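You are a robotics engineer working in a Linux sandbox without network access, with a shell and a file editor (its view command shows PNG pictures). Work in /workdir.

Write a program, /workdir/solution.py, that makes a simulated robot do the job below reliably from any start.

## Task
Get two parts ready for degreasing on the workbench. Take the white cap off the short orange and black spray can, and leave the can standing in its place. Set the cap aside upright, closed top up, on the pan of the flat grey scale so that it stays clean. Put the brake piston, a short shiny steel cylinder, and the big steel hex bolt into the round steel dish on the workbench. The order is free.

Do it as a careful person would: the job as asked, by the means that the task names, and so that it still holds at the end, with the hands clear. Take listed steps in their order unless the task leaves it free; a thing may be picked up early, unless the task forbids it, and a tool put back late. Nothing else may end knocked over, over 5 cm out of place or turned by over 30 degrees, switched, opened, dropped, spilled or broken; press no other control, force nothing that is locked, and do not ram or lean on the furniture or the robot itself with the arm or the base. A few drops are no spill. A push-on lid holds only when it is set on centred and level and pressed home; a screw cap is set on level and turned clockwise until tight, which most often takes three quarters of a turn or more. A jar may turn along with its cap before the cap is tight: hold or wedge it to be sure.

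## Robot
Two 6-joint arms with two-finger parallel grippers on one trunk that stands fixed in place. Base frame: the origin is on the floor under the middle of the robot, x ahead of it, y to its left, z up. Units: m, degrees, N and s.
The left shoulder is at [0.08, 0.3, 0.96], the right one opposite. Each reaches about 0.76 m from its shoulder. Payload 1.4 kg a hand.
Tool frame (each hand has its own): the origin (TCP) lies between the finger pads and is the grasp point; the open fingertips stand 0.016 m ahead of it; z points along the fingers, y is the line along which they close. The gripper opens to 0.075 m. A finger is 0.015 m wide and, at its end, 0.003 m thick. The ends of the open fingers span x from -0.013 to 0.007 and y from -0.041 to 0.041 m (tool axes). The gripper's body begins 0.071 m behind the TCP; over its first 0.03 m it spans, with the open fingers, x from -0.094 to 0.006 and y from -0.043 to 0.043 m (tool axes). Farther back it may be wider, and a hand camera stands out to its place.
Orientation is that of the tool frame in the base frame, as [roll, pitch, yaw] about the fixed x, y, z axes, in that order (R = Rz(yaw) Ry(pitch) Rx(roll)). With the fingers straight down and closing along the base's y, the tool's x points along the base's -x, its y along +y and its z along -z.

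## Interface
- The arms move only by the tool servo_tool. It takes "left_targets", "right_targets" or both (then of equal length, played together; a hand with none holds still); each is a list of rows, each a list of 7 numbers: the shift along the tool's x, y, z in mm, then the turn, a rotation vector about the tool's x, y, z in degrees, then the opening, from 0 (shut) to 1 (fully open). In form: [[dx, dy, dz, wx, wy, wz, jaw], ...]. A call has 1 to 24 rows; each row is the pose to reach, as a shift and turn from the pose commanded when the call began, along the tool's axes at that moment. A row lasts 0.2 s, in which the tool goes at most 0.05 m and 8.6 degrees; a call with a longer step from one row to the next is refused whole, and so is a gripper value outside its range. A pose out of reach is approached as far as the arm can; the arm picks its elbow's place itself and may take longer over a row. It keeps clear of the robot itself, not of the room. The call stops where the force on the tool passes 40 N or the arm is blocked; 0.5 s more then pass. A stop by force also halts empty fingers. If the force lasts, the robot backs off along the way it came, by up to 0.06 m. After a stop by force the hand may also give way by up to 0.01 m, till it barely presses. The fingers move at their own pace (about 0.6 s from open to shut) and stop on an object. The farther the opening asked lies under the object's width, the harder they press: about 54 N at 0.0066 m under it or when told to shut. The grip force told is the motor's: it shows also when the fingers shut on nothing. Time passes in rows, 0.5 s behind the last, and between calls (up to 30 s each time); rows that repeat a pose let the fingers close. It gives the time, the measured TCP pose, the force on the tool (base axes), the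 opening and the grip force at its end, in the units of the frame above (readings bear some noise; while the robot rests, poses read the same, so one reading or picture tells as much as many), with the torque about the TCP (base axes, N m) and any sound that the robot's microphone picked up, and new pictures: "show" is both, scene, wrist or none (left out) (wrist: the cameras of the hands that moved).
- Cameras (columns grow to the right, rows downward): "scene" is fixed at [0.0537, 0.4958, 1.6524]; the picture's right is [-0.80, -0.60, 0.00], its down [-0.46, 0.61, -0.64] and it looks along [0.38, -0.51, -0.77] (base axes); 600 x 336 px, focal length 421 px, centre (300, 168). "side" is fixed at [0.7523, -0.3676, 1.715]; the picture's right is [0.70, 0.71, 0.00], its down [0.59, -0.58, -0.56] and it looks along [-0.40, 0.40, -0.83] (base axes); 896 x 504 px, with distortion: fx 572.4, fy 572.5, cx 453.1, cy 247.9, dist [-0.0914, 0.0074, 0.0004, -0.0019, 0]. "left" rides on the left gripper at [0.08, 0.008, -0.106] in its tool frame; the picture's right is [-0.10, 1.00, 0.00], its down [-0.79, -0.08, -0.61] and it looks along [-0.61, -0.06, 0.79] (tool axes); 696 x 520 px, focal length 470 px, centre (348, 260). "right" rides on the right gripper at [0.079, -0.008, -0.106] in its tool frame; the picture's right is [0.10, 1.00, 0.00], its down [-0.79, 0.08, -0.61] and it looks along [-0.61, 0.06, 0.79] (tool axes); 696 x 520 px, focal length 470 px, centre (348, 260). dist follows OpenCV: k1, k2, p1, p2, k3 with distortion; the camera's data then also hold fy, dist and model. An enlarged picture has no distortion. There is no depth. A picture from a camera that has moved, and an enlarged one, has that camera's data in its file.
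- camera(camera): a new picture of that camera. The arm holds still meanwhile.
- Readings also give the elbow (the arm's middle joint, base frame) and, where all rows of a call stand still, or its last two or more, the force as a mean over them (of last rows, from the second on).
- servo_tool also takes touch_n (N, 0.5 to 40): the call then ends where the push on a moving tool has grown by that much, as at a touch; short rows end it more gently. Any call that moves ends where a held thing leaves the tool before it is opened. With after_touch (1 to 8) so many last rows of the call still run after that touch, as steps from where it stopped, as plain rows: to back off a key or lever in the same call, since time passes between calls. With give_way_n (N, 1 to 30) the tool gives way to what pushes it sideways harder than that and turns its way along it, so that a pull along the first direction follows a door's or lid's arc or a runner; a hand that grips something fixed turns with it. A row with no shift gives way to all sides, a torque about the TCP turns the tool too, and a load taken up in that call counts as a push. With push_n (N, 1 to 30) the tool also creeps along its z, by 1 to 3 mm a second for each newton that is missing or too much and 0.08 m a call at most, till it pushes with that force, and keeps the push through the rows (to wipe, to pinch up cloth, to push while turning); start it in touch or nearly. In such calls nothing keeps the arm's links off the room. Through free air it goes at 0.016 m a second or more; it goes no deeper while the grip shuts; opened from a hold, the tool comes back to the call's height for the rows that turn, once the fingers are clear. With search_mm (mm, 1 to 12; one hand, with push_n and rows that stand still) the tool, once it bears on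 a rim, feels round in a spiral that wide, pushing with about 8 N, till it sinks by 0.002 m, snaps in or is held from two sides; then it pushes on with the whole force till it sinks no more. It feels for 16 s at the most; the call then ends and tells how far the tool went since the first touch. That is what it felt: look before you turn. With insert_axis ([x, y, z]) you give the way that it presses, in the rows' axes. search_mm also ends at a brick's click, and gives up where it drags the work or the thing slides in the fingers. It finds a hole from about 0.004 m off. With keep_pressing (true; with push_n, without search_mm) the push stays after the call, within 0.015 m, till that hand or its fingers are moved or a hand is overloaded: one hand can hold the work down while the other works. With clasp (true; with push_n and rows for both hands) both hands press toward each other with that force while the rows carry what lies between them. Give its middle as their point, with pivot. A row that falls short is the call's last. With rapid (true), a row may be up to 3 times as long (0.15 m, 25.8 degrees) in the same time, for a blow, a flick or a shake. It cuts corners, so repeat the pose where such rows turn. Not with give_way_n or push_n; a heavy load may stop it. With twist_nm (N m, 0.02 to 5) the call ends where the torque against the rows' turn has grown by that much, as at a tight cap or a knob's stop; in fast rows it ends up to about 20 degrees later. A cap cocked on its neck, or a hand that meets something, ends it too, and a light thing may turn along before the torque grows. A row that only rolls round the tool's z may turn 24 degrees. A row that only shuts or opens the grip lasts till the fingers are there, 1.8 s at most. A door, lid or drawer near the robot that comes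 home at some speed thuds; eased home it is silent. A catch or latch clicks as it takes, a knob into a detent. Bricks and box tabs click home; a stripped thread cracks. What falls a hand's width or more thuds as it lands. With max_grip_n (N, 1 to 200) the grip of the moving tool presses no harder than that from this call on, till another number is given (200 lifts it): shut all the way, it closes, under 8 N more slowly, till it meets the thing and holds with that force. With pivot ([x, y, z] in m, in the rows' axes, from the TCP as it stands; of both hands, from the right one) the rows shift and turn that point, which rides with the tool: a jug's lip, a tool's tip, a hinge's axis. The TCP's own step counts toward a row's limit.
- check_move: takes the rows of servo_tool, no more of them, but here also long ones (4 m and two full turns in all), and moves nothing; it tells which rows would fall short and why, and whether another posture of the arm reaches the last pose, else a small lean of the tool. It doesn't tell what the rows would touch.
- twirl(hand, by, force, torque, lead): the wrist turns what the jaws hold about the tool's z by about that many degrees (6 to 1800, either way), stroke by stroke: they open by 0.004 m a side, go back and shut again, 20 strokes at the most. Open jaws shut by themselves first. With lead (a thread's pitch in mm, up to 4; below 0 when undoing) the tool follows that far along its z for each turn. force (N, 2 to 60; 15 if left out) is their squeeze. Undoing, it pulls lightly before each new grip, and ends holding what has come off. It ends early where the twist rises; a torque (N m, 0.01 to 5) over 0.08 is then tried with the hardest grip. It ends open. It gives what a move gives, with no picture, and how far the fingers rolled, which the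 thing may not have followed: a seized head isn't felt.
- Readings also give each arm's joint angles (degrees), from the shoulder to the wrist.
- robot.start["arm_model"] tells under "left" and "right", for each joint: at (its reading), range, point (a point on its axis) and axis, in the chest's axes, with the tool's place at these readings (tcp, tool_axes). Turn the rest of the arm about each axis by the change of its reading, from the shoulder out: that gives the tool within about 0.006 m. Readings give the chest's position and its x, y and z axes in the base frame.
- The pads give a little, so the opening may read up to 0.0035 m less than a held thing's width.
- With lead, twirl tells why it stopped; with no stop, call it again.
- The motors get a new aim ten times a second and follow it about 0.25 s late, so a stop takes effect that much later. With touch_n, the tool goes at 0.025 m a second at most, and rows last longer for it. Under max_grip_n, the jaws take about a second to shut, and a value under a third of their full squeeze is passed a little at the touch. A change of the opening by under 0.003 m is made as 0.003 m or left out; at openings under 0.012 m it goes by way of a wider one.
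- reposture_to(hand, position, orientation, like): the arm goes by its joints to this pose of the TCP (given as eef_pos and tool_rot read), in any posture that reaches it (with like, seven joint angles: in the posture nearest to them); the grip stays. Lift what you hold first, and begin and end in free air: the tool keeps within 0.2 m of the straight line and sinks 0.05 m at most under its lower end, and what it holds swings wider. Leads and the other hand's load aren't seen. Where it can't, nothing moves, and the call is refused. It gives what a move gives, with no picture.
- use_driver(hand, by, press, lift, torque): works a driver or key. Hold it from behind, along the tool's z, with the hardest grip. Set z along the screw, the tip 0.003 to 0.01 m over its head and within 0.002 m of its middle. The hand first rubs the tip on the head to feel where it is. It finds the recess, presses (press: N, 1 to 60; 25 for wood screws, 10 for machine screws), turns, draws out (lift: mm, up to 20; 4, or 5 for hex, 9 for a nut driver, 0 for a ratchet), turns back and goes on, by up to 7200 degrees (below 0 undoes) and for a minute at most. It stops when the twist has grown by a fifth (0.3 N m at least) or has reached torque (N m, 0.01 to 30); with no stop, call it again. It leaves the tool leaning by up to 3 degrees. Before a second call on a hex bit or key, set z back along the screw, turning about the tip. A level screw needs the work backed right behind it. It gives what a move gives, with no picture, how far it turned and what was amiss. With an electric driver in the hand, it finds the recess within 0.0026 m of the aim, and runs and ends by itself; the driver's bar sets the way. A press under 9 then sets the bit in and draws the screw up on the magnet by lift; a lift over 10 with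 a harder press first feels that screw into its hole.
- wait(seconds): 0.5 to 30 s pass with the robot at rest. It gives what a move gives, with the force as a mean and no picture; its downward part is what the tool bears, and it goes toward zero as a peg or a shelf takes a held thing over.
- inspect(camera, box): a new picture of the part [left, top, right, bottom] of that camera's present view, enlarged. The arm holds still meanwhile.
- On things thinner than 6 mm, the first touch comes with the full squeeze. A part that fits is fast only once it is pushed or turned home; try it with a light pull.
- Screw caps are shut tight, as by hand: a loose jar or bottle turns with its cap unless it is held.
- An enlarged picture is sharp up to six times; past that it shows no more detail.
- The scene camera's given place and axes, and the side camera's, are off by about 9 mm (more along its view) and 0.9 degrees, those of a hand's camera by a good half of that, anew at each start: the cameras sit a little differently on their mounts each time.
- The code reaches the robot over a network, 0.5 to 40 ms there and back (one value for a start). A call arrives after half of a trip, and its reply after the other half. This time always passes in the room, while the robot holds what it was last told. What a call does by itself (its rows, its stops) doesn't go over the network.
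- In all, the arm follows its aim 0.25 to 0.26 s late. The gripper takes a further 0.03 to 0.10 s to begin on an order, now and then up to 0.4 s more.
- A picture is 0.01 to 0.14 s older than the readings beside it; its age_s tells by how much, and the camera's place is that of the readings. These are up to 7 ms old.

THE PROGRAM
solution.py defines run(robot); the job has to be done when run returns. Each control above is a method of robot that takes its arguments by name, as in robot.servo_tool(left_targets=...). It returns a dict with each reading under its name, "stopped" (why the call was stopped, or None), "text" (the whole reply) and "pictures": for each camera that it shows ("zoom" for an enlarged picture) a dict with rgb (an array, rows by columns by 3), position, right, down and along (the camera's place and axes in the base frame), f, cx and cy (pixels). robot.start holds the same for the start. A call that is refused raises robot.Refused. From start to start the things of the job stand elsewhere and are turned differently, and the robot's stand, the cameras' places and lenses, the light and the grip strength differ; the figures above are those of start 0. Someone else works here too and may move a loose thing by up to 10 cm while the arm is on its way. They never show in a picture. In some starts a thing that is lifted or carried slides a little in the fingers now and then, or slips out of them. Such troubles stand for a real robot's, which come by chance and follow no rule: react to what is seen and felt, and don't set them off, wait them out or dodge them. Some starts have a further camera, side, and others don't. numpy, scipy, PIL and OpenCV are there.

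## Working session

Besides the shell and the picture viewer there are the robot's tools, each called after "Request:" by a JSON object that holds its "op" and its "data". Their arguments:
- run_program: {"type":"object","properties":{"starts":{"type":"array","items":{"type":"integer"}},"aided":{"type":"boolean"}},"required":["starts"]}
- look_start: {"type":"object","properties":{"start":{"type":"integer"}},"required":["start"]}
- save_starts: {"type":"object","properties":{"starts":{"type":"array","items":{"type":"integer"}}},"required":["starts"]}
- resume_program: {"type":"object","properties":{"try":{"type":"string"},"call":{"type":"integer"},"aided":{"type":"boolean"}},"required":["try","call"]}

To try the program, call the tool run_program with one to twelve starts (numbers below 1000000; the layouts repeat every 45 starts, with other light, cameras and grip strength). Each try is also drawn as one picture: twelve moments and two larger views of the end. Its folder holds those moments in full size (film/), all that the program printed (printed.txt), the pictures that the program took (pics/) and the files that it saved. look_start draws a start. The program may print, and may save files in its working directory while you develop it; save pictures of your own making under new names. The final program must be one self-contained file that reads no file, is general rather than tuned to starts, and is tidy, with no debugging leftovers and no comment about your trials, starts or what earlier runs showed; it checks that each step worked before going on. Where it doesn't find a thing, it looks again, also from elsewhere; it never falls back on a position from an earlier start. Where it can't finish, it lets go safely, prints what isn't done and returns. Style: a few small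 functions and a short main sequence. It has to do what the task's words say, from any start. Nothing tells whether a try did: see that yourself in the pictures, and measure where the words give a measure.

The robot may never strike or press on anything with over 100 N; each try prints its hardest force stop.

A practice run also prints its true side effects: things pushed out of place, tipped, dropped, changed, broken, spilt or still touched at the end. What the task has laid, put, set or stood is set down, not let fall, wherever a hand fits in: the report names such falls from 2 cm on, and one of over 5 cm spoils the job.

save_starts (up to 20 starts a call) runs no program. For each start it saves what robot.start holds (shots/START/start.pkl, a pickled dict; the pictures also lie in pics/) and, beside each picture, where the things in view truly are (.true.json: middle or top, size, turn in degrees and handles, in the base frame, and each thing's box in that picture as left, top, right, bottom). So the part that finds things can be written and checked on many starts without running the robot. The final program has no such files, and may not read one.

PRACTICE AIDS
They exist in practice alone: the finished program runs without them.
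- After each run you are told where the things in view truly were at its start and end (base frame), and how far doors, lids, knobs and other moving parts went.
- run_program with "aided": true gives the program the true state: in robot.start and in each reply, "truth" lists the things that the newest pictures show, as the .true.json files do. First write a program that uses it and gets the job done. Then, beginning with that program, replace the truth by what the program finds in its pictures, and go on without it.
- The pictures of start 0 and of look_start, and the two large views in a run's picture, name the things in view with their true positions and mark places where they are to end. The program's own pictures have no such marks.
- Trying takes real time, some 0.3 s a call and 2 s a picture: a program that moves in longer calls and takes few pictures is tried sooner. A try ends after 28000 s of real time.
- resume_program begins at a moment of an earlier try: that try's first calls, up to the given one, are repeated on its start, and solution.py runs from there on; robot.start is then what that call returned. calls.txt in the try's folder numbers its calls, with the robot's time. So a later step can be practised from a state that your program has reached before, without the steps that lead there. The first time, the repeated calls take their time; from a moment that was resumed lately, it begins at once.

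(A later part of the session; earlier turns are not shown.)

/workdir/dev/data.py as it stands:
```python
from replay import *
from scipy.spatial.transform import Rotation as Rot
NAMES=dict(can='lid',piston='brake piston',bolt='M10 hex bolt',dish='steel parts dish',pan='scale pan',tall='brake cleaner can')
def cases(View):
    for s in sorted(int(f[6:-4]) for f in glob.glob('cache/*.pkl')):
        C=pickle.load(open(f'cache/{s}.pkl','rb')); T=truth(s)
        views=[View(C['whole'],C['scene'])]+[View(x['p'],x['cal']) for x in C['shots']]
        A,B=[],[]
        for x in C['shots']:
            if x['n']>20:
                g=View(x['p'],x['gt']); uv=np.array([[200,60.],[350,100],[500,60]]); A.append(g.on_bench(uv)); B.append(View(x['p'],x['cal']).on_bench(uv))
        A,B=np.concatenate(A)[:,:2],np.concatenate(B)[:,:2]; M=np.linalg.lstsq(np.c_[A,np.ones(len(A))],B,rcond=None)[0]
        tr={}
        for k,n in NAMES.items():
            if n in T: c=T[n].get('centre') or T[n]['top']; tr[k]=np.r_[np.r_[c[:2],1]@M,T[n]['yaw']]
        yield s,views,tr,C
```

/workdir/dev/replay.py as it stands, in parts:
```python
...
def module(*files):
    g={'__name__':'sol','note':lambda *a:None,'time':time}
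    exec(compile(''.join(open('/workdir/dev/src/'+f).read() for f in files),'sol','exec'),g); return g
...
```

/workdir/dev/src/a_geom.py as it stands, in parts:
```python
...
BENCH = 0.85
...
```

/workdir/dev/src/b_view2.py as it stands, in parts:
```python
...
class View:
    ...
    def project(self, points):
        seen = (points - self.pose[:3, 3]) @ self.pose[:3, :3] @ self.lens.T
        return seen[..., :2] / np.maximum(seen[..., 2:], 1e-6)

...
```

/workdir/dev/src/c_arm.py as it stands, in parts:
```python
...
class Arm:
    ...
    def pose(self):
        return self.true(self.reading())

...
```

```bash
cd /workdir/dev; cat src/b_view2.py src/c_arm.py
```

```text
# ---------------------------------------------------------------- pictures

AREA, PIXEL, MAP_SIZE = np.array([0.25, -0.6]), 0.001, (650, 1200)


def blur(image, sigma):
    return cv2.GaussianBlur(image, (0, 0), sigma)


def camera_pose(picture):
    axes = np.transpose([picture["right"], picture["down"], picture["along"]])
    return frame(picture["position"], Rotation.from_matrix(axes))


class View:
    """A picture together with the pose of its camera."""

    def __init__(self, picture, pose):
        self.rgb, self.pose = picture["rgb"], pose
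        f = picture["f"]
        self.lens = np.array([[f, 0, picture["cx"] - 0.5], [0, f, picture["cy"] - 0.5], [0, 0, 1]])
        self.free = np.ones(self.rgb.shape[:2], np.uint8)
        self.free[[0, -1]] = self.free[:, [0, -1]] = 0

    def project(self, points):
        seen = (points - self.pose[:3, 3]) @ self.pose[:3, :3] @ self.lens.T
        return seen[..., :2] / np.maximum(seen[..., 2:], 1e-6)

    def pixels(self, seen):
        """Row and column indices for projected points; outside ones fall on the border."""
        height, width = self.free.shape
        return np.clip(seen[..., 1] + 0.5, 0, height - 1).astype(int), np.clip(seen[..., 0] + 0.5, 0, width - 1).astype(int)

    def hide(self, balls):
        """Leave out what is covered by the balls (x, y, z, radius)."""
        depths = (balls[:, :3] - self.pose[:3, 3]) @ self.pose[:3, 2]
        for centre, depth, radius in zip(self.project(balls[:, :3]), depths, balls[:, 3]):
            if depth > 1.5 * radius:
                cv2.circle(self.free, tuple(centre.astype(int)), int(radius * self.lens[0, 0] / depth), 0, -1)

    @cached_property
    def edges(self):
        """Broad and sharp edge directions, as complex numbers of twice the angle."""
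        light = np.log(self.rgb + np.float32(0.1 * self.rgb.mean() + 2))
        fields = []
        for sigma, faint, rivals in ((1.3, 0.012, 1), (0.9, 0.02, 7)):
            gx, gy = (cv2.Sobel(blur(light, sigma), -1, dx, 1 - dx, scale=1 / 8) for dx in (1, 0))
            xx, xy, yy = (blur((a * b).mean(2), sigma) for a, b in ((gx, gx), (gx, gy), (gy, gy)))
            fields.append((yy - xx - 2j * xy) / (cv2.dilate(xx + yy, np.ones((rivals, rivals))) + faint ** 2))
        return fields

    def on_bench(self, pixels):
        rays = np.c_[pixels, np.ones(len(pixels))] @ np.linalg.inv(self.lens).T @ self.pose[:3, :3].T
        eye = self.pose[:3, 3]
        return eye + rays * (BENCH - eye[2]) / np.minimum(rays[:, 2:], -1e-6)

    def from_above(self, image, z=BENCH):
        """The image as a map of the plane at height z; columns run along x."""
        grid = np.c_[np.eye(3, 2) * PIXEL, np.r_[AREA, z] - self.pose[:3, 3]]
        warp = self.lens @ self.pose[:3, :3].T @ grid
        top = cv2.warpPerspective(image, warp, MAP_SIZE, flags=cv2.WARP_INVERSE_MAP | cv2.INTER_LINEAR)
        columns, rows = np.ogrid[:MAP_SIZE[0], :MAP_SIZE[1]]
        top[(warp[2, 0] * columns + warp[2, 1] * rows + warp[2, 2]).T <= 0] = 0
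        return top


def map_points(cells):
    return np.c_[AREA + PIXEL * cells, np.full(len(cells), BENCH)]


def grain(view):
    """Map of the wood's fine pattern at unit contrast, zero off the wood."""
    top = view.from_above(view.rgb).astype(np.float32)
    red, green, blue = np.log(np.moveaxis(blur(top, 1.5), 2, 0) + 4)
    wood = (abs(red - green - 0.17) < 0.22) & (abs(green - blue - 0.33) < 0.28) & (green > 3.5)
    light = np.log(top.mean(2) + 8)
    band = blur(light, 1) - blur(light, 4)
    return band / np.sqrt(blur(band ** 2, 6) + 1e-5) * cv2.erode(np.uint8(wood), np.ones((5, 5)))


def match_grain(view, reference, reach, half=20):
    """Bench points as the view has them, and where the reference map has them."""
    pattern, eye = grain(view), view.pose[:3, 3]
    cells = np.mgrid[half:MAP_SIZE[0] - half:24, half:MAP_SIZE[1] - half:24].reshape(2, -1).T
    near = np.linalg.norm(map_points(cells) - eye, axis=1) < 3 * (eye[2] - BENCH)
    pairs = []
    for u, v in cells[near]:
        patch = pattern[v - half:v + half + 1, u - half:u + half + 1]
        if (patch != 0).mean() < 0.75:
            continue
        left, top = max(0, u - half - reach), max(0, v - half - reach)
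        window = reference[top:v + half + reach + 1, left:u + half + reach + 1]
        _, best, _, (du, dv) = cv2.minMaxLoc(cv2.matchTemplate(window, patch, cv2.TM_CCORR))
        if best > 0.2 * patch.size:
            pairs.append([[u, v], [left + half + du, top + half + dv]])
    pairs = np.float32(pairs).reshape(-1, 2, 2)
    if len(pairs) >= 8:
        agree = cv2.findHomography(pairs[:, 0], pairs[:, 1], cv2.RANSAC, 2.5, maxIters=4000)[1]
        pairs = pairs[agree.ravel() > 0]
    return map_points(pairs[:, 0]), map_points(pairs[:, 1])


# ---------------------------------------------------------------- arms

def way(base, start, goal, count):
    """Poses from start to goal: straight if they are near, else by the joints."""
    part = np.linspace(0, 1, count + 1)[1:, None]
    if np.linalg.norm(goal[:3, 3] - start[:3, 3]) > 0.09:
        return links(base, joints(base, start)[0] * (1 - part) + joints(base, goal)[0] * part)[2]
    spin = Rotation.from_matrix(start[:3, :3].T @ goal[:3, :3]).as_rotvec()
    poses = shift(*(start[:3, 3] * (1 - part) + goal[:3, 3] * part).T)
    poses[:, :3, :3] = start[:3, :3] @ Rotation.from_rotvec(spin * part).as_matrix()
    return poses


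def step_sizes(origin, poses):
    """Shift (mm) and turn (degrees) from origin to each pose, in the origin's axes."""
    relative = np.linalg.inv(origin) @ poses
    return np.c_[relative[:, :3, 3] * 1000, Rotation.from_matrix(relative[:, :3, :3]).as_rotvec(degrees=True)]


class Arm:
    """One arm, moved in true poses: its readings are corrected by the calibration."""

    def __init__(self, robot, name, side):
        self.robot, self.name, self.side = robot, name, side
        self.base = np.array([0.06, 0.3 * side, 0.96])
        self.state, self.jaw = robot.start, 1.0
        self.error = np.zeros(15)       # joint offsets, base shift, tool twist
        self.mount = np.linalg.inv(self.reading()) @ camera_pose(robot.start["pictures"][name])

    def read(self, key):
        return self.state[f"{self.name}_{key}"]

    def reading(self):
        return frame(self.read("eef_pos"), Rotation.from_euler("xyz", self.read("tool_rot"), degrees=True))

    def true(self, readings, error=None):
        error = self.error if error is None else error
        q = joints(self.base, readings)[0] + error[:6]
        return links(self.base + error[6:9], q)[2] @ twist(error[9:])

    def joints(self, poses):
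        """Joint readings at true poses, and the reach that is left to spare."""
        q, spare = joints(self.base + self.error[6:9], poses @ np.linalg.inv(twist(self.error[9:])))
        return q - self.error[:6], spare

    def pose(self):
        return self.true(self.reading())

    def move(self, *goals, jaw=None, pace=1.0, **options):
        """Go through the goals; returns why the arm was stopped, if it was."""
        self.jaw = self.jaw if jaw is None else jaw
        stops = [self.pose(), *goals]
        path = np.concatenate([way(self.base, a, b, 300) for a, b in zip(stops, stops[1:])])
        path = links(self.base, self.joints(np.r_[stops[:1], path])[0])[2]
        steps = step_sizes(path[:-1], path[1:])
        length = np.cumsum(np.maximum(np.linalg.norm(steps[:, :3], axis=1) / 38,
                                      np.linalg.norm(steps[:, 3:], axis=1) / 6.5)) / pace
        ease = (1 - np.cos(np.linspace(0, np.pi, int(length[-1] * 1.4) + 2)[1:])) / 2
        path = path[1:][np.r_[np.searchsorted(length, ease[:-1] * length[-1]), -1]]
        for first in range(0, len(path), 24):
            origin = self.reading() if first == 0 else path[first - 1]
            if self.send(step_sizes(origin, path[first:first + 24]), **options):
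                break
        return self.state["stopped"]

    def send(self, steps, **options):
        rows = [[*map(float, step), self.jaw] for step in steps]
        self.state = self.robot.servo_tool(**{f"{self.name}_targets": rows}, **options)
        return self.state["stopped"]

    def settle(self, goal, within=0.0015, tries=5):
        """Creep up to the goal against the joints' friction."""
        for _ in range(tries):
            if np.linalg.norm(self.pose()[:3, 3] - goal[:3, 3]) < within or self.move(goal):
                break

    def grip(self, jaw, **options):
        self.jaw = jaw
        self.send(np.zeros((2, 6)), **options)
        return self.read("grip_width")

    def picture(self):
        return self.robot.camera(camera=self.name)["pictures"][self.name]

    def view(self, picture, reading):
        return View(picture, self.true(reading) @ self.mount)

    def polar(self, radius, bearing, z, heading, tilt):
        """Tool pose about the shoulder; the angles count toward the robot's middle."""
        angle = np.radians(-self.side * bearing)
        point = np.array([self.base[0] + radius * np.cos(angle), self.base[1] + radius * np.sin(angle), z])
        return aim(point, -self.side * heading, tilt)


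class Eyes:
    """The scene camera and the hand cameras, calibrated against each other."""

    def __init__(self, robot, arms):
        self.robot, self.arms = robot, arms
        self.plain = robot.start["pictures"]["scene"]
        self.given = camera_pose(self.plain)
        self.error, self.samples = np.zeros(6), []

    def scene_pose(self, error=None):
        return self.given @ twist(self.error if error is None else error)

    def scene(self):
        """The scene camera's whole view, put together from enlarged parts."""
        height, width = self.plain["rgb"].shape[:2]
        whole = {key: self.plain[key] * 3 for key in ("f", "cx", "cy")}
        whole["rgb"] = np.zeros((height * 3, width * 3, 3), np.uint8)
        for row, column in np.ndindex(3, 3):
            box = [column * width // 3, row * height // 3, (column + 1) * width // 3, (row + 1) * height // 3]
            part = View(self.robot.inspect(camera="scene", box=box)["pictures"]["zoom"], None)
            warp = np.array([[1, 0, -3 * box[0]], [0, 1, -3 * box[1]], [0, 0, 1]]) @ View(whole, None).lens
            whole["rgb"][3 * box[1]:3 * box[3], 3 * box[0]:3 * box[2]] = cv2.warpPerspective(
                part.rgb, warp @ np.linalg.inv(part.lens), (width, height), borderMode=cv2.BORDER_REPLICATE)
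        return whole

    def set_reference(self, picture):
        self.reference = View(picture, self.given)
        self.pattern = grain(self.reference)

    def register(self, arm, picture, reading):
        """Refine the calibration by a hand picture, if enough of its grain is recognised."""
        fresh = not any(sample[0] is arm for sample in self.samples)
        nudges = [np.zeros(3), *np.radians(np.r_[np.eye(3), -np.eye(3)] * 4)] if fresh else [np.zeros(3)]
        for nudge in nudges:
            view = arm.view(picture, reading)
            view.pose = view.pose @ twist(np.r_[0, 0, 0, nudge])
            here, there = match_grain(view, self.pattern, 60 if fresh else 35)
            if len(here) >= (30 if fresh else 18):
                pick = np.linspace(0, len(here) - 1, min(len(here), 50)).astype(int)
                self.samples.append((arm, reading, View({**picture, "rgb": None}, None),
                                     view.project(here[pick]), self.reference.project(there[pick])))
                self.adjust()
                return True
        return False

    def adjust(self):
        """Fit the errors of the scene camera and both arms to all matched grain."""
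        arm_spread = [0.01, 0.01, 0.015, 0.05, 0.04, 0.03] + [0.012] * 3 + [0.002] * 3 + [0.01, 0.01, 0.04]
        spread = np.r_[[0.006] * 3, [0.009] * 3, arm_spread, arm_spread]

        def misfit(scaled):
            scene, *errors = np.split(scaled * spread, [6, 21])
            reference = View({**self.plain, "rgb": None}, self.scene_pose(scene))
            reference.lens = self.reference.lens
            gaps = [scaled]
            for arm, error in zip(self.arms, errors):
                own = [sample for sample in self.samples if sample[0] is arm]
                poses = arm.true(np.reshape([sample[1] for sample in own], (-1, 4, 4)), error) @ arm.mount
                for pose, (_, _, view, here, there) in zip(poses, own):
                    view.pose = pose
                    points = view.on_bench(here)
                    scatter = 0.002 * np.sum((points - pose[:3, 3]) ** 2, 1, keepdims=True) / 0.3 / (pose[2, 3] - BENCH)
                    gaps.append(((points - reference.on_bench(there))[:, :2] / (0.001 + scatter)).ravel())
            return np.concatenate(gaps)

        now = np.concatenate([self.error] + [arm.error for arm in self.arms]) / spread
        fit = least_squares(misfit, now, max_nfev=8)
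        self.error, self.arms[0].error, self.arms[1].error = np.split(fit.x * spread, [6, 21])
```

```bash
cd /workdir/dev; cat src/d_find.py src/x_survey.py src/z_dev.py t_mount.py
```

```text
# ---------------------------------------------------------------- shapes

def arc(along, radius, count, span=150):
    """Points and tangents on a ring about the axis, centred on the side that faces the camera."""
    angle = np.radians(span) * ((np.arange(count) + 0.5) / count - 0.5)
    sin, cos = np.sin(angle), np.cos(angle)
    return np.c_[radius * sin, -radius * cos, np.full(count, along), cos, sin, 0 * sin]


def line(start, end, count):
    points = np.linspace(start, end, count)
    return np.c_[points, np.tile(np.subtract(end, start) / np.linalg.norm(np.subtract(end, start)), (count, 1))]


def flanks(start, end, radius, count):
    return np.r_[line([radius, 0, start], [radius, 0, end], count), line([-radius, 0, start], [-radius, 0, end], count)]


def rectangle(left, right, half, z, count):
    corners = np.array([[left, -half, z], [right, -half, z], [right, half, z], [left, half, z]])
    return np.concatenate([line(0.9 * a + 0.1 * b, 0.1 * a + 0.9 * b, count) for a, b in zip(corners, np.roll(corners, 1, 0))])


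class Shape:
    def __init__(self, kind, outline, height=0.0, turns=(0,), **colours):
        self.kind, self.outline, self.height, self.turns = kind, np.concatenate(outline), height, np.radians(turns)
        self.colours = colours

    def frames(self, spots, eye):
        """The shape's axes at spots (x, y, z, yaw); round shapes turn their -y side to the eye."""
        frames = shift(*spots[:, :3].T) @ shift(0, 0, self.height) @ turn(2, spots[:, 3])
        if self.kind != "box":
            axis = frames[:, :3, 0 if self.kind == "lying" else 2].copy()
            side = np.cross(frames[:, :3, 3] - eye, axis)
            side /= np.linalg.norm(side, axis=1, keepdims=True)
            frames[:, :3, :3] = np.stack([side, np.cross(axis, side), axis], -1)
        return frames


def edge_fit(view, frames, outline, field):
    """How well each outline point lies along an edge, and whether it is in sight."""
    to_picture = np.float32(view.lens @ (np.linalg.inv(view.pose) @ frames)[:, :3])
    points = to_picture @ np.float32(np.c_[outline[:, :3], np.ones(len(outline))].T)
    tangents = to_picture[..., :3] @ np.float32(outline[:, 3:].T)
    seen = points[:, :2] / np.maximum(points[:, 2:], 1e-3)
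    run = tangents[:, :2] - seen * tangents[:, 2:]
    run = run[:, 0] - 1j * run[:, 1]
    where = view.pixels(np.moveaxis(seen, 1, -1))
    return (field[where] * run ** 2).real / (abs(run) ** 2 + 1e-9), view.free[where]


SHAPES = {
    "piston": Shape("upright", [arc(0.03, 0.0167, 24, 360), flanks(0.008, 0.026, 0.017, 3), arc(0, 0.017, 4, 120)]),
    "bolt": Shape("lying", [flanks(-0.012, 0.026, 0.005, 7), arc(0.03, 0.005, 4), arc(-0.021, 0.012, 10, 300)], 0.007, range(0, 360, 15)),
    "dish": Shape("upright", [arc(0.042, 0.074, 40, 360)]),
    "can": Shape("upright", [arc(0.174, 0.032, 16, 360), flanks(0.01, 0.165, 0.033, 10), arc(0.13, 0.033, 8), arc(0, 0.033, 6)]),
    "tall": Shape("upright", [flanks(0.01, 0.26, 0.033, 16), arc(0.27, 0.033, 8), arc(0, 0.033, 6)]),
    "pan": Shape("box", [rectangle(-0.072, 0.072, 0.075, 0.033, 6), rectangle(-0.125, 0.075, 0.08, 0.029, 6)]),
}


SURVEY=[(0.27, 20, 1.02, 20, 10), (0.28, 45, 1.04, 50, 15), (0.30, 35, 1.06, 10, 20), (0.30, 0, 1.06, 25, 20), (0.22, 25, 1.04, 25, 25)]
def calibrate(robot):
    arms=[Arm(robot,'left',1),Arm(robot,'right',-1)]; eyes=Eyes(robot,arms)
    for arm in arms:
        arm.move(shift(0,0,.05)@arm.pose())
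        arm.move(aim(arm.pose()[:3,3]+[0,0,.04],0,15), arm.polar(0.16,-10,1.04,-10,25))
    eyes.whole=eyes.scene(); eyes.set_reference(eyes.whole)
    for arm in arms:
        shots=[]
        for p in SURVEY:
            arm.move(arm.polar(*p)); shots.append((arm.picture(),arm.reading()))
        arm.move(arm.polar(0.16,-10,1.04,-10,25))
        arm.mount,ok=camera_mount([s[0] for s in shots],arm.mount); note('mount',ok,arm.mount[:3,3])
        for s in shots: 
            t=time.process_time(); note('reg',eyes.register(arm,*s),len(eyes.samples[-1][3]) if eyes.samples else 0,time.process_time()-t)
        note('err',np.degrees(arm.error[:6]),arm.error[6:12]*1000,np.degrees(arm.error[12:]))
    return arms,eyes
def tr(robot,name):
    return np.array([t.get('centre') or t.get('top') for t in robot.start['truth'] if t['name']==name][0])


# ---- development only
import pickle, time, builtins
LOG=[]; NOTES=[]
def note(*a): NOTES.append(' '.join(str(np.round(x,4).tolist()) if isinstance(x,(np.ndarray,np.floating,float)) else str(x) for x in a))
class Rec:
    def __init__(s,robot): s.r=robot; s.start=robot.start; s.Refused=robot.Refused
    def __getattr__(s,name):
        def f(**kw):
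            r=getattr(s.r,name)(**kw); LOG.append(((name,kw),r))
            if name=='servo_tool':
                h='left' if 'left_targets' in kw else 'right'
                extra=[l for l in r['text'].split('\n') if not any(k in l for k in('eef_pos','tool_rot','_force','torque:','grip_width','joint angles','elbow','chest','time_s','joints allow'))]
                note('   #%d'%len(LOG),r['time_s'],h,len(kw[h+'_targets']),'rows',np.round(kw[h+'_targets'][-1],1).tolist(),{k:v for k,v in kw.items() if 'targets' not in k} or '','->',r[h+'_eef_pos'],'F',r[h+'_force'],'w',r[h+'_grip_width'],r[h+'_finger_force'],r['stopped'] or '',extra or '')
            return r
        return f
_run=run
def run(robot):
    t=time.process_time()
    try: _run(Rec(robot))
    finally:
        note('cpu',time.process_time()-t,'calls',len(LOG))
        pickle.dump((robot.start,LOG),open('log.pkl','wb')); open('notes.txt','w').write('\n'.join(NOTES)+'\n')
from data import *
g=module('a_geom.py','b_view2.py','d_find.py'); globals().update({k:v for k,v in g.items() if not k.startswith('__')})
def finger(s): return [line([.005,s*.0375,.0155],[-.004,s*.0375,.0155],4),line([-.006,s*.0375,.014],[-.019,s*.0375,-.0013],5),line([.007,s*.0402,.0125],[.007,s*.0435,-.0075],6),line([.007,s*.045,-.012],[.007,s*.0505,-.027],3),line([.0065,s*.038,.0155],[.0065,s*.0393,.0155],2)]
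F=Shape('box',finger(-1)+finger(1))
def grid(*axes): return np.stack(np.meshgrid(*axes,indexing='ij'),-1).reshape(-1,len(axes))
def mount(rgb,p,m):
    v=View({**p,'rgb':rgb},m); sp=np.zeros(4)
    for k,(step,n) in enumerate(((.0012,12),(.0004,4),(.00015,3))):
        a=np.arange(-n,n+1)*step; S=sp+grid(a,a,a,[0]); e=edge_fit(v,F.frames(S,0),F.outline,v.edges[min(k,1)])[0].mean(1); sp=S[e.argmax()]
    return -sp[:3]*1000,e.max()
R={'left':[],'right':[]}; one={}
for s in starts():
    d=load(s)
    for h in R:
        rd=frame(d[h+'_eef_pos'],Rot.from_euler('xyz',d[h+'_tool_rot'],degrees=True)); p=d['pictures'][h]
        o,e=mount(p['rgb'],p,np.linalg.inv(rd)@camera_pose(p)); R[h].append([*o,e]); one[s,h]=o,e,np.linalg.inv(rd)@camera_pose(p)
for h in R:
    a=np.array(R[h]); ok=a[:,3]>.55; print(h,ok.sum(),a[ok].mean(0).round(2),a[ok].std(0).round(2),abs(a[ok]).max(0).round(1),np.sort(a[:,3]).round(2)[:12])
for f in sorted(glob.glob('cache/*.pkl')):
    C=pickle.load(open(f,'rb')); s=int(f[6:-4])
    for h in R:
        S=[x for x in C['shots'] if x['h']==h][:5]; m=one[s,h][2]
        o,e=mount(np.mean([x['p']['rgb'] for x in S],0).astype(np.float32),S[0]['p'],m)
        print(s,h,o.round(1),'%.2f'%e,'single',(one[s,h][0]-o).round(1),'%.2f'%one[s,h][1],'old',((S[0]['mount']-m)[:3,3]*1000-o).round(1))
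```

```bash
cd /workdir/dev; cat common.py data.py replay.py t_search.py t_wood.py t_list.py src/x_collect.py src/x_phys.py; python t_list.py | head -40; ls ../runs ../shots | head -80
```

```text
import pickle, json, glob, os, numpy as np, cv2
def load(s):
    return pickle.load(open(f'/workdir/shots/{s}/start.pkl','rb'))
def truth(s):
    T={}
    for f in glob.glob(f'/workdir/shots/{s}/pics/*.true.json'):
        for t in json.load(open(f))['things']: T.setdefault(t['name'],t)
    return T
def starts():
    return sorted(int(x) for x in os.listdir('/workdir/shots'))
def sheet(ims,cols,name):
    h=max(i.shape[0] for i in ims); w=max(i.shape[1] for i in ims)
    rows=(len(ims)+cols-1)//cols
    S=np.zeros((rows*h,cols*w,3),np.uint8)
    for k,i in enumerate(ims):
        S[k//cols*h:k//cols*h+i.shape[0],k%cols*w:k%cols*w+i.shape[1]]=i
    cv2.imwrite(name,S[...,::-1])
def log(run):
    return pickle.load(open(f'/workdir/runs/{run}/log.pkl','rb'))
def pics(run):
    s,L=log(run); out=[]
    for i,(t,r) in enumerate(L):
        for k,p in r.get('pictures',{}).items(): out.append((i+1,k,p,r))
    return s,out
def small(im,f): return cv2.resize(im,None,fx=f,fy=f,interpolation=cv2.INTER_AREA)
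from replay import *
from scipy.spatial.transform import Rotation as Rot
NAMES=dict(can='lid',piston='brake piston',bolt='M10 hex bolt',dish='steel parts dish',pan='scale pan',tall='brake cleaner can')
def cases(View):
    for s in sorted(int(f[6:-4]) for f in glob.glob('cache/*.pkl')):
        C=pickle.load(open(f'cache/{s}.pkl','rb')); T=truth(s)
        views=[View(C['whole'],C['scene'])]+[View(x['p'],x['cal']) for x in C['shots']]
        A,B=[],[]
        for x in C['shots']:
            if x['n']>20:
                g=View(x['p'],x['gt']); uv=np.array([[200,60.],[350,100],[500,60]]); A.append(g.on_bench(uv)); B.append(View(x['p'],x['cal']).on_bench(uv))
        A,B=np.concatenate(A)[:,:2],np.concatenate(B)[:,:2]; M=np.linalg.lstsq(np.c_[A,np.ones(len(A))],B,rcond=None)[0]
        tr={}
        for k,n in NAMES.items():
            if n in T: c=T[n].get('centre') or T[n]['top']; tr[k]=np.r_[np.r_[c[:2],1]@M,T[n]['yaw']]
        yield s,views,tr,C
import sys,time,pickle,numpy as np
from common import *
def module(*files):
    g={'__name__':'sol','note':lambda *a:None,'time':time}
    exec(compile(''.join(open('/workdir/dev/src/'+f).read() for f in files),'sol','exec'),g); return g
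class Replay:
    Refused=Exception
    def __init__(s,run): s.start,s.L=log(run); s.i=0
    def __getattr__(s,name):
        def f(**kw):
            (n,k),r=s.L[s.i]; assert n==name,(n,name,s.i); s.i+=1; return r
        return f
from data import *
g=module('a_geom.py','a2_body.py','b_view2.py','d_find.py'); globals().update({k:v for k,v in g.items() if not k.startswith('__')})
def grid(*axes): return np.stack(np.meshgrid(*axes,indexing='ij'),-1).reshape(-1,len(axes))
def fit(sh,S,views,sharp=0):
    tot=w=0
    for v in views:
        e,seen=edge_fit(v,sh.frames(S,v.pose[:3,3]),sh.outline,v.edges[sharp]); tot=tot+(e*seen).mean(1); w=w+seen.mean(1)
    return tot/(w+.2)
def climb(sh,sp,views):
    for step,k in((.0015,0),(.0007,1)):
        a=np.arange(-2,3)*step; S=sp+grid(a,a,[0],a*35 if len(sh.turns)>1 else [0]); sp=S[fit(sh,S,views,k).argmax()]
    return sp,fit(sh,sp[None],views)[0]
for s,views,tr,C in cases(View):
    for v,x in zip(views[1:],C['shots']):
        sd=1 if x['h']=='left' else -1; base=np.array([.06,.3*sd,.96]); v.hide(body(base,joints(base,x['cal']@np.linalg.inv(x['mount']))[0],.075,sd))
    row=f'{s:2d}'
    for k,sh in SHAPES.items():
        t=time.time(); S=grid(np.arange(.3,.85,.003),np.arange(-.4,.5,.003) if k!='bolt' else np.arange(-.35,.2,.003),[BENCH],sh.turns)
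        e=np.concatenate([fit(sh,c,views[:1]) for c in np.array_split(S,len(S)//20000)]); res=[]
        for n in range(6):
            sp,sc=climb(sh,S[e.argmax()],views[:1]); e[np.hypot(*(S[:,:2]-sp[:2]).T)<.02]=-1; res.append((np.hypot(*(sp[:2]-tr[k][:2])),sc,climb(sh,sp,views[:11])[1],sp))
        T=[r for r in res if r[0]<.01]; Fs=[r for r in res if r[0]>.03]
        row+=f' | {k} '+(f'{T[0][0]*1000:.0f}mm {T[0][1]:.2f}/{T[0][2]:.2f}' if T else '---')+(f' vs {max(r[1] for r in Fs):.2f}/{max(r[2] for r in Fs):.2f}' if Fs else '')
        if k=='bolt': row+=' %.0fs'%(time.time()-t)
    print(row,flush=True)
from data import *
g=module('a_geom.py','a2_body.py','b_view2.py','d_find.py'); globals().update({k:v for k,v in g.items() if not k.startswith('__')})
def tints(v):
    r,gr,b=np.moveaxis(np.log(blur(v.rgb.astype(np.float32),1)+4),2,0)
    tone=np.stack([(r-gr)/.1,(r-b)/.17,gr/.7],-1)
    w=np.float32((abs(r-gr-.17)<.2)&(abs(gr-b-.33)<.25)&(gr>3.3))
    ref=np.median(tone[w>0],0)
    for k in range(2):
        w=np.exp(-((tone-ref)**2).sum(2,keepdims=True)/(2-k))
        if k==0:
            sm=lambda a:cv2.blur(cv2.blur(a,(61,61)),(61,61)).reshape(a.shape)
            ref=(sm(tone*w)+.02*ref)/(sm(w)+.02)
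    return w[...,0]
ims=[]
for s,views,tr,C in cases(View):
    if s not in(6,13,14,18,23): continue
    for i in(0,13):
        v=views[i]; w=tints(v); uv=v.project(np.r_[tr['bolt'][:2],BENCH]).astype(int); 
        x=np.clip(uv[0]-240,0,w.shape[1]-480); y=np.clip(uv[1]-170,0,w.shape[0]-340)
        ims+=[v.rgb[y:y+340,x:x+480],np.uint8(w[y:y+340,x:x+480,None]*[255,255,255])]
sheet(ims,4,'a.png')
from common import *
for s in range(30):
    T=truth(s); row=f'{s:2d}'
    def pol(p,side): d=np.array(p[:2])-[.06,.3*side]; return np.hypot(*d),np.degrees(np.arctan2(d[1],d[0]))
    for n,k in(('can','lid'),('pis','brake piston'),('bolt','M10 hex bolt'),('dish','steel parts dish')):
        if k not in T: row+=f' | {n} --'; continue
        c=T[k]['centre']; r,b=pol(c,-1); row+=f' | {n} {c[0]:.2f} {c[1]:5.2f} R{r:.3f}/{b:3.0f}'
        if n=='can': r,b=pol(c,1); row+=f' L{r:.3f}/{b:3.0f}'
        if n=='bolt': row+=f' rel{(T[k]["yaw"]-b+180)%360-180:5.0f}'
    print(row,'| pan',T['scale pan']['top'][:2])
def run(robot):
    arms,eyes=calibrate(robot); left,right=arms
    def over(arm,P,back,z,tilt):
        d=P[:2]-arm.base[:2]; r=np.hypot(*d); b=np.degrees(np.arctan2(d[1],d[0]))*-arm.side
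        rr=min(r-back,.33+tilt*.005)
        arm.move(arm.polar(rr,b,z,b,tilt)); note('reg',eyes.register(arm,arm.picture(),arm.reading()))
    can=tr(robot,'lid')
    over(right,tr(robot,'steel parts dish'),.08,1.05,20)
    over(right,tr(robot,'brake piston'),.04,1.06,22)
    over(right,tr(robot,'M10 hex bolt'),.04,1.06,25)
    over(right,can,.14,1.06,40)
    robot.inspect(camera='right',box=[0,0,696,520])
    right.move(right.polar(0.16,-10,1.04,-10,25))
    over(left,tr(robot,'scale pan'),.08,1.05,22)
    over(left,can,.14,1.06,40)
OFF={'left':np.array([-1,-4,1.7])/1000,'right':np.array([-3.4,-5.1,.8])/1000}
def bear(arm,P): d=P[:2]-arm.base[:2]; return np.degrees(np.arctan2(d[1],d[0]))
def run(robot):
    arms,eyes=calibrate(robot); left,right=arms
    def P(a): p=a.pose(); note(a.name,'pose',p[:3,3],'tilt',np.degrees(np.arccos(-p[2,2])),'F',a.read('force'),a.read('grip_width'))
    c=tr(robot,'lid')+OFF['right']; c[2]=.948
    g=aim(c,bear(right,c)+35,85)@shift(0,0,-.005); pre=shift(0,0,.04)@g@shift(0,0,-.06)
    right.move(right.polar(.36,10,1.05,30,60),shift(0,0,.04)@pre,pre); right.settle(pre); right.picture()
    right.move(g,pace=.4); right.settle(g); P(right); right.picture(); right.grip(0,max_grip_n=60); P(right); rg=g
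    c=tr(robot,'lid')+OFF['left']; c[2]=1.011
    g=aim(c,bear(left,c)-25,50)@shift(.002,0,-.003); pre=g@shift(0,0,-.065)
    left.move(left.polar(.3,15,1.08,25,40),pre); left.settle(pre); left.picture()
    left.move(g,pace=.4); left.settle(g); P(left); left.picture()
    left.grip(0,max_grip_n=45); left.picture(); P(left)
    robot.inspect(camera='scene',box=[200,100,380,210]); robot.inspect(camera='side',box=[300,100,700,350])
    for k in range(14):
        left.send(step_sizes(g,(shift(0,0,.005)@g)[None])); right.state=left.state; P(left); P(right)
        if k in(3,6,9): left.picture()
    left.picture(); right.picture(); robot.inspect(camera='side',box=[300,100,700,350])
    p=tr(robot,'scale pan')+[-.015,0,.031]; put=aim(p,0,50)
    left.move(shift(-.06,.08,0)@left.pose(),shift(0,0,.04)@put); left.picture()
    left.move(shift(0,0,-.015)@put,touch_n=4); P(left); left.picture()
    left.grip(1); left.move(left.pose()@shift(0,0,-.07),pace=.5); left.picture()
    right.state=left.state; right.grip(1); right.move(shift(0,0,.03)@right.pose()@shift(0,0,-.07),pace=.5); right.picture()
    eyes.scene()
 0 | can 0.58  0.12 R0.662/ 39 L0.548/-20 | pis 0.46  0.07 R0.545/ 43 | bolt 0.63 -0.09 R0.610/ 20 rel  168 | dish 0.44 -0.20 R0.388/ 14 | pan [0.52, 0.3]
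 1 | can 0.60 -0.00 R0.618/ 29 L0.620/-29 | pis 0.40 -0.08 R0.404/ 32 | bolt 0.66 -0.14 R0.625/ 15 rel -139 | dish 0.46 -0.23 R0.407/ 11 | pan [0.52, 0.2]
 2 | can 0.53  0.02 R0.572/ 34 L0.550/-30 | pis 0.42  0.04 R0.499/ 43 | bolt 0.66 -0.01 R0.670/ 26 rel -154 | dish 0.51 -0.22 R0.455/ 10 | pan [0.52, 0.3]
 3 | can 0.60 -0.02 R0.606/ 27 L0.630/-31 | pis 0.39  0.02 R0.465/ 44 | bolt 0.65 -0.21 R0.596/  9 rel  -93 | dish 0.52 -0.27 R0.461/  4 | pan [0.52, 0.25]
 4 | can 0.49  0.12 R0.595/ 44 L0.465/-23 | pis 0.61 -0.01 R0.626/ 28 | bolt 0.61 -0.09 R0.591/ 21 rel   29 | dish 0.53 -0.27 R0.470/  4 | pan [0.57, 0.25]
 5 | can 0.45  0.10 R0.560/ 46 L0.440/-27 | pis 0.57 -0.06 R0.563/ 25 | bolt 0.45 -0.12 R0.428/ 25 rel -172 | dish 0.41 -0.27 R0.351/  5 | pan [0.47, 0.25]
 6 | can 0.48  0.07 R0.557/ 41 L0.479/-29 | pis 0.34 -0.12 R0.333/ 34 | bolt 0.63 -0.13 R0.594/ 17 rel   96 | dish 0.48 -0.26 R0.422/  5 | pan [0.47, 0.25]
 7 | can 0.47  0.08 R0.560/ 42 L0.470/-28 | pis 0.58 -0.06 R0.574/ 25 | bolt 0.73 -0.07 R0.704/ 19 rel   88 | dish 0.49 -0.30 R0.431/  0 | pan [0.57, 0.25]
 8 | can 0.53  0.04 R0.574/ 36 L0.536/-30 | pis 0.50 -0.13 R0.472/ 21 | bolt 0.65 -0.12 R0.612/ 17 rel   -2 | dish 0.46 -0.31 R0.396/ -1 | pan [0.47, 0.25]
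 9 | can 0.47  0.05 R0.535/ 41 L0.477/-32 | pis 0.58 -0.11 R0.553/ 21 | bolt 0.54 -0.05 R0.540/ 28 rel  -11 | dish 0.45 -0.23 R0.401/ 10 | pan [0.52, 0.3]
10 | can 0.49  0.12 R0.600/ 44 L0.467/-23 | pis 0.63 -0.03 R0.627/ 25 | bolt 0.74 -0.13 R0.704/ 14 rel   82 | dish 0.53 -0.21 R0.480/ 10 | pan [0.57, 0.25]
11 | can 0.42 -0.04 R0.444/ 35 L0.500/-43 | pis 0.36  0.05 R0.462/ 49 | bolt 0.52 -0.06 R0.521/ 27 rel  -75 | dish 0.49 -0.21 R0.436/ 12 | pan [0.47, 0.25]
12 | can 0.54 -0.07 R0.531/ 26 L0.604/-38 | pis 0.36 -0.11 R0.353/ 33 | bolt 0.65 -0.15 R0.613/ 15 rel  -39 | dish 0.46 -0.25 R0.400/  8 | pan [0.47, 0.25]
13 | can 0.55  0.06 R0.610/ 36 L0.550/-26 | pis 0.48 -0.05 R0.490/ 31 | bolt 0.64 -0.13 R0.599/ 16 rel -175 | dish 0.44 -0.29 R0.381/  2 | pan [0.52, 0.2]
14 | can 0.44 -0.07 R0.448/ 32 L0.528/-44 | pis 0.41  0.03 R0.476/ 43 | bolt 0.63 -0.27 R0.572/  3 rel  -14 | dish 0.42 -0.30 R0.364/ -1 | pan [0.47, 0.2]
15 | can 0.55  0.06 R0.608/ 36 L0.551/-26 | pis 0.40 -0.01 R0.442/ 41 | bolt 0.59 -0.03 R0.593/ 27 rel -174 | dish 0.51 -0.26 R0.453/  6 | pan [0.52, 0.3]
16 | can 0.59  0.04 R0.628/ 33 L0.585/-26 | pis 0.53 -0.07 R0.519/ 26 | bolt 0.60 -0.04 R0.598/ 25 rel -171 | dish 0.49 -0.23 R0.439/  9 | pan [0.47, 0.25]
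17 | can 0.69  0.11 R0.756/ 33 L0.660/-16 | pis 0.56  0.12 R0.651/ 41 | bolt 0.72 -0.03 R0.715/ 22 rel  -57 | dish 0.53 -0.22 R0.475/ 10 | pan [0.62, 0.3]
18 | can 0.47  0.06 R0.544/ 41 L0.478/-31 | pis 0.42 -0.06 R0.433/ 34 | bolt 0.59 -0.09 R0.574/ 21 rel  144 | dish 0.45 -0.24 R0.394/  9 | pan [0.52, 0.3]
19 | can 0.55  0.01 R0.581/ 32 L0.573/-31 | pis 0.43  0.03 R0.491/ 42 | bolt 0.57 -0.10 R0.547/ 21 rel   88 | dish 0.41 -0.23 R0.361/ 10 | pan [0.47, 0.2]
20 | can 0.53  0.10 R0.619/ 40 L0.511/-23 | pis 0.43 -0.12 R0.412/ 27 | bolt 0.66  0.04 R0.689/ 30 rel  108 | dish 0.60 -0.09 R0.577/ 22 | pan [0.52, 0.3]
21 | can 0.50  0.05 R0.560/ 38 L0.507/-30 | pis 0.40 -0.10 R0.397/ 31 | bolt 0.61 -0.09 R0.590/ 21 rel  -34 | dish 0.41 -0.23 R0.359/ 11 | pan [0.47, 0.3]
22 | can 0.60  0.06 R0.645/ 33 L0.591/-24 | pis 0.48  0.04 R0.539/ 38 | bolt 0.64 -0.22 R0.581/  8 rel  163 | dish 0.47 -0.19 R0.423/ 15 | pan [0.52, 0.25]
23 | can 0.56  0.10 R0.638/ 39 L0.539/-22 | pis 0.53 -0.14 R0.499/ 19 | bolt 0.69 -0.08 R0.666/ 19 rel   88 | dish 0.70 -0.22 R0.650/  7 | pan [0.67, 0.25]
24 | can 0.57 -0.02 R0.584/ 28 L0.607/-32 | pis 0.36 -0.05 R0.396/ 40 | bolt 0.64 -0.14 R0.603/ 15 rel   12 | dish 0.38 -0.23 R0.323/ 13 | pan [0.47, 0.3]
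25 | can 0.54  0.06 R0.598/ 37 L0.538/-27 | pis 0.36  0.05 R0.456/ 49 | bolt 0.50 -0.11 R0.479/ 23 rel   36 | dish 0.46 -0.29 R0.397/  1 | pan [0.47, 0.25]
26 | can 0.44  0.04 R0.508/ 42 L0.457/-34 | pis 0.59 -0.03 R0.594/ 27 | bolt 0.68 -0.13 R0.641/ 15 rel  -36 | dish 0.42 -0.28 R0.362/  3 | pan [0.52, 0.25]
27 | can 0.48 -0.04 R0.493/ 32 L0.538/-39 | pis 0.41 -0.14 R0.382/ 25 | bolt 0.62 -0.19 R0.573/ 11 rel    8 | dish 0.43 -0.30 R0.369/  0 | pan [0.47, 0.2]
28 | can 0.65  0.03 R0.673/ 29 L0.650/-25 | pis 0.41  0.03 R0.483/ 43 | bolt 0.66 -0.15 R0.618/ 14 rel   81 | dish 0.47 -0.24 R0.419/  8 | pan [0.52, 0.3]
29 | can 0.53  0.23 R0.709/ 48 L0.477/ -9 | pis 0.45  0.19 R0.625/ 52 | bolt 0.62 -0.06 R0.608/ 23 rel -170 | dish 0.54 -0.19 R0.491/ 13 | pan [0.52, 0.4]
../runs:
003_start0
004_start0
004_start1
004_start3
004_start6
006_start21
006_start6
007_start10
007_start13
007_start14
007_start17
007_start18
007_start2
007_start20
007_start23
007_start29
007_start5
007_start7
007_start8
008_start2
009_start2
010_start2
011_start2

../shots:
0
1
10
11
12
13
14
15
16
17
18
19
2
20
21
22
23
24
25
26
27
28
29
3
4
45
46
47
48
49
5
50
51
52
53
54
55
56
57
58
59
6
60
61
62
63
64
7
8
9
```

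View /workdir/start0/pics/000_scene.png

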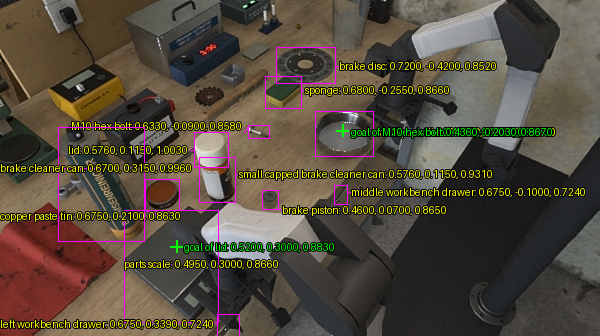

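View /workdir/start0/pics/000_side.png

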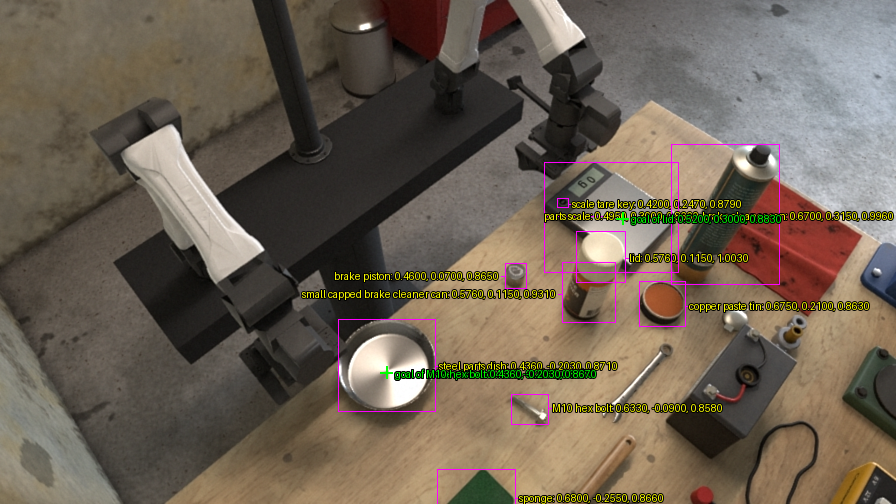

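```bash
cd /workdir/dev; cat > t_crop.py <<'E'
from data import *
g=module('a_geom.py','a2_body.py','b_view2.py','d_find.py'); globals().update({k:v for k,v in g.items() if not k.startswith('__')})
k=sys.argv[1]; z=float(sys.argv[2]); half=float(sys.argv[3]); idx=[int(a) for a in sys.argv[4].split(',')]
ims=[]; cols=[]
for s,views,tr,C in cases(View):
    col=[]
    for i in idx:
        v=views[i]; P=np.r_[tr[k][:2],BENCH+z]; uv=v.project(P); d=(P-v.pose[:3,3])@v.pose[:3,2]; r=half*v.lens[0,0]/d
        M=np.array([[r/65,0,uv[0]-r],[0,r/65,uv[1]-r]]); im=cv2.warpAffine(v.rgb,M,(130,130),flags=cv2.WARP_INVERSE_MAP|cv2.INTER_CUBIC)
        cv2.putText(im,f'{s}/{i}',(2,12),0,.4,(255,255,0)); col.append(im)
    cols.append(np.vstack(col))
cv2.imwrite(sys.argv[5],np.hstack(cols)[...,::-1])
E
python t_crop.py bolt .007 .045 0,6,8,13 c1.png; python t_crop.py piston .015 .04 0,7,12 c2.png; python -c "
import cv2,numpy as np
cv2.imwrite('a.png',np.vstack([cv2.imread('c1.png'),cv2.imread('c2.png')]))"; python t_crop.py can .09 .12 0,14,16 c1.png; python t_crop.py dish .02 .1 0,11 c2.png;python t_crop.py pan .02 .14 0,15 c3.png;python t_crop.py tall .15 .2 0 c4.png; python -c "
import cv2,numpy as np
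cv2.imwrite('b.png',np.vstack([cv2.imread(f'c{i}.png') for i in (1,2,3,4)]))"
```

```text
(no output)
```

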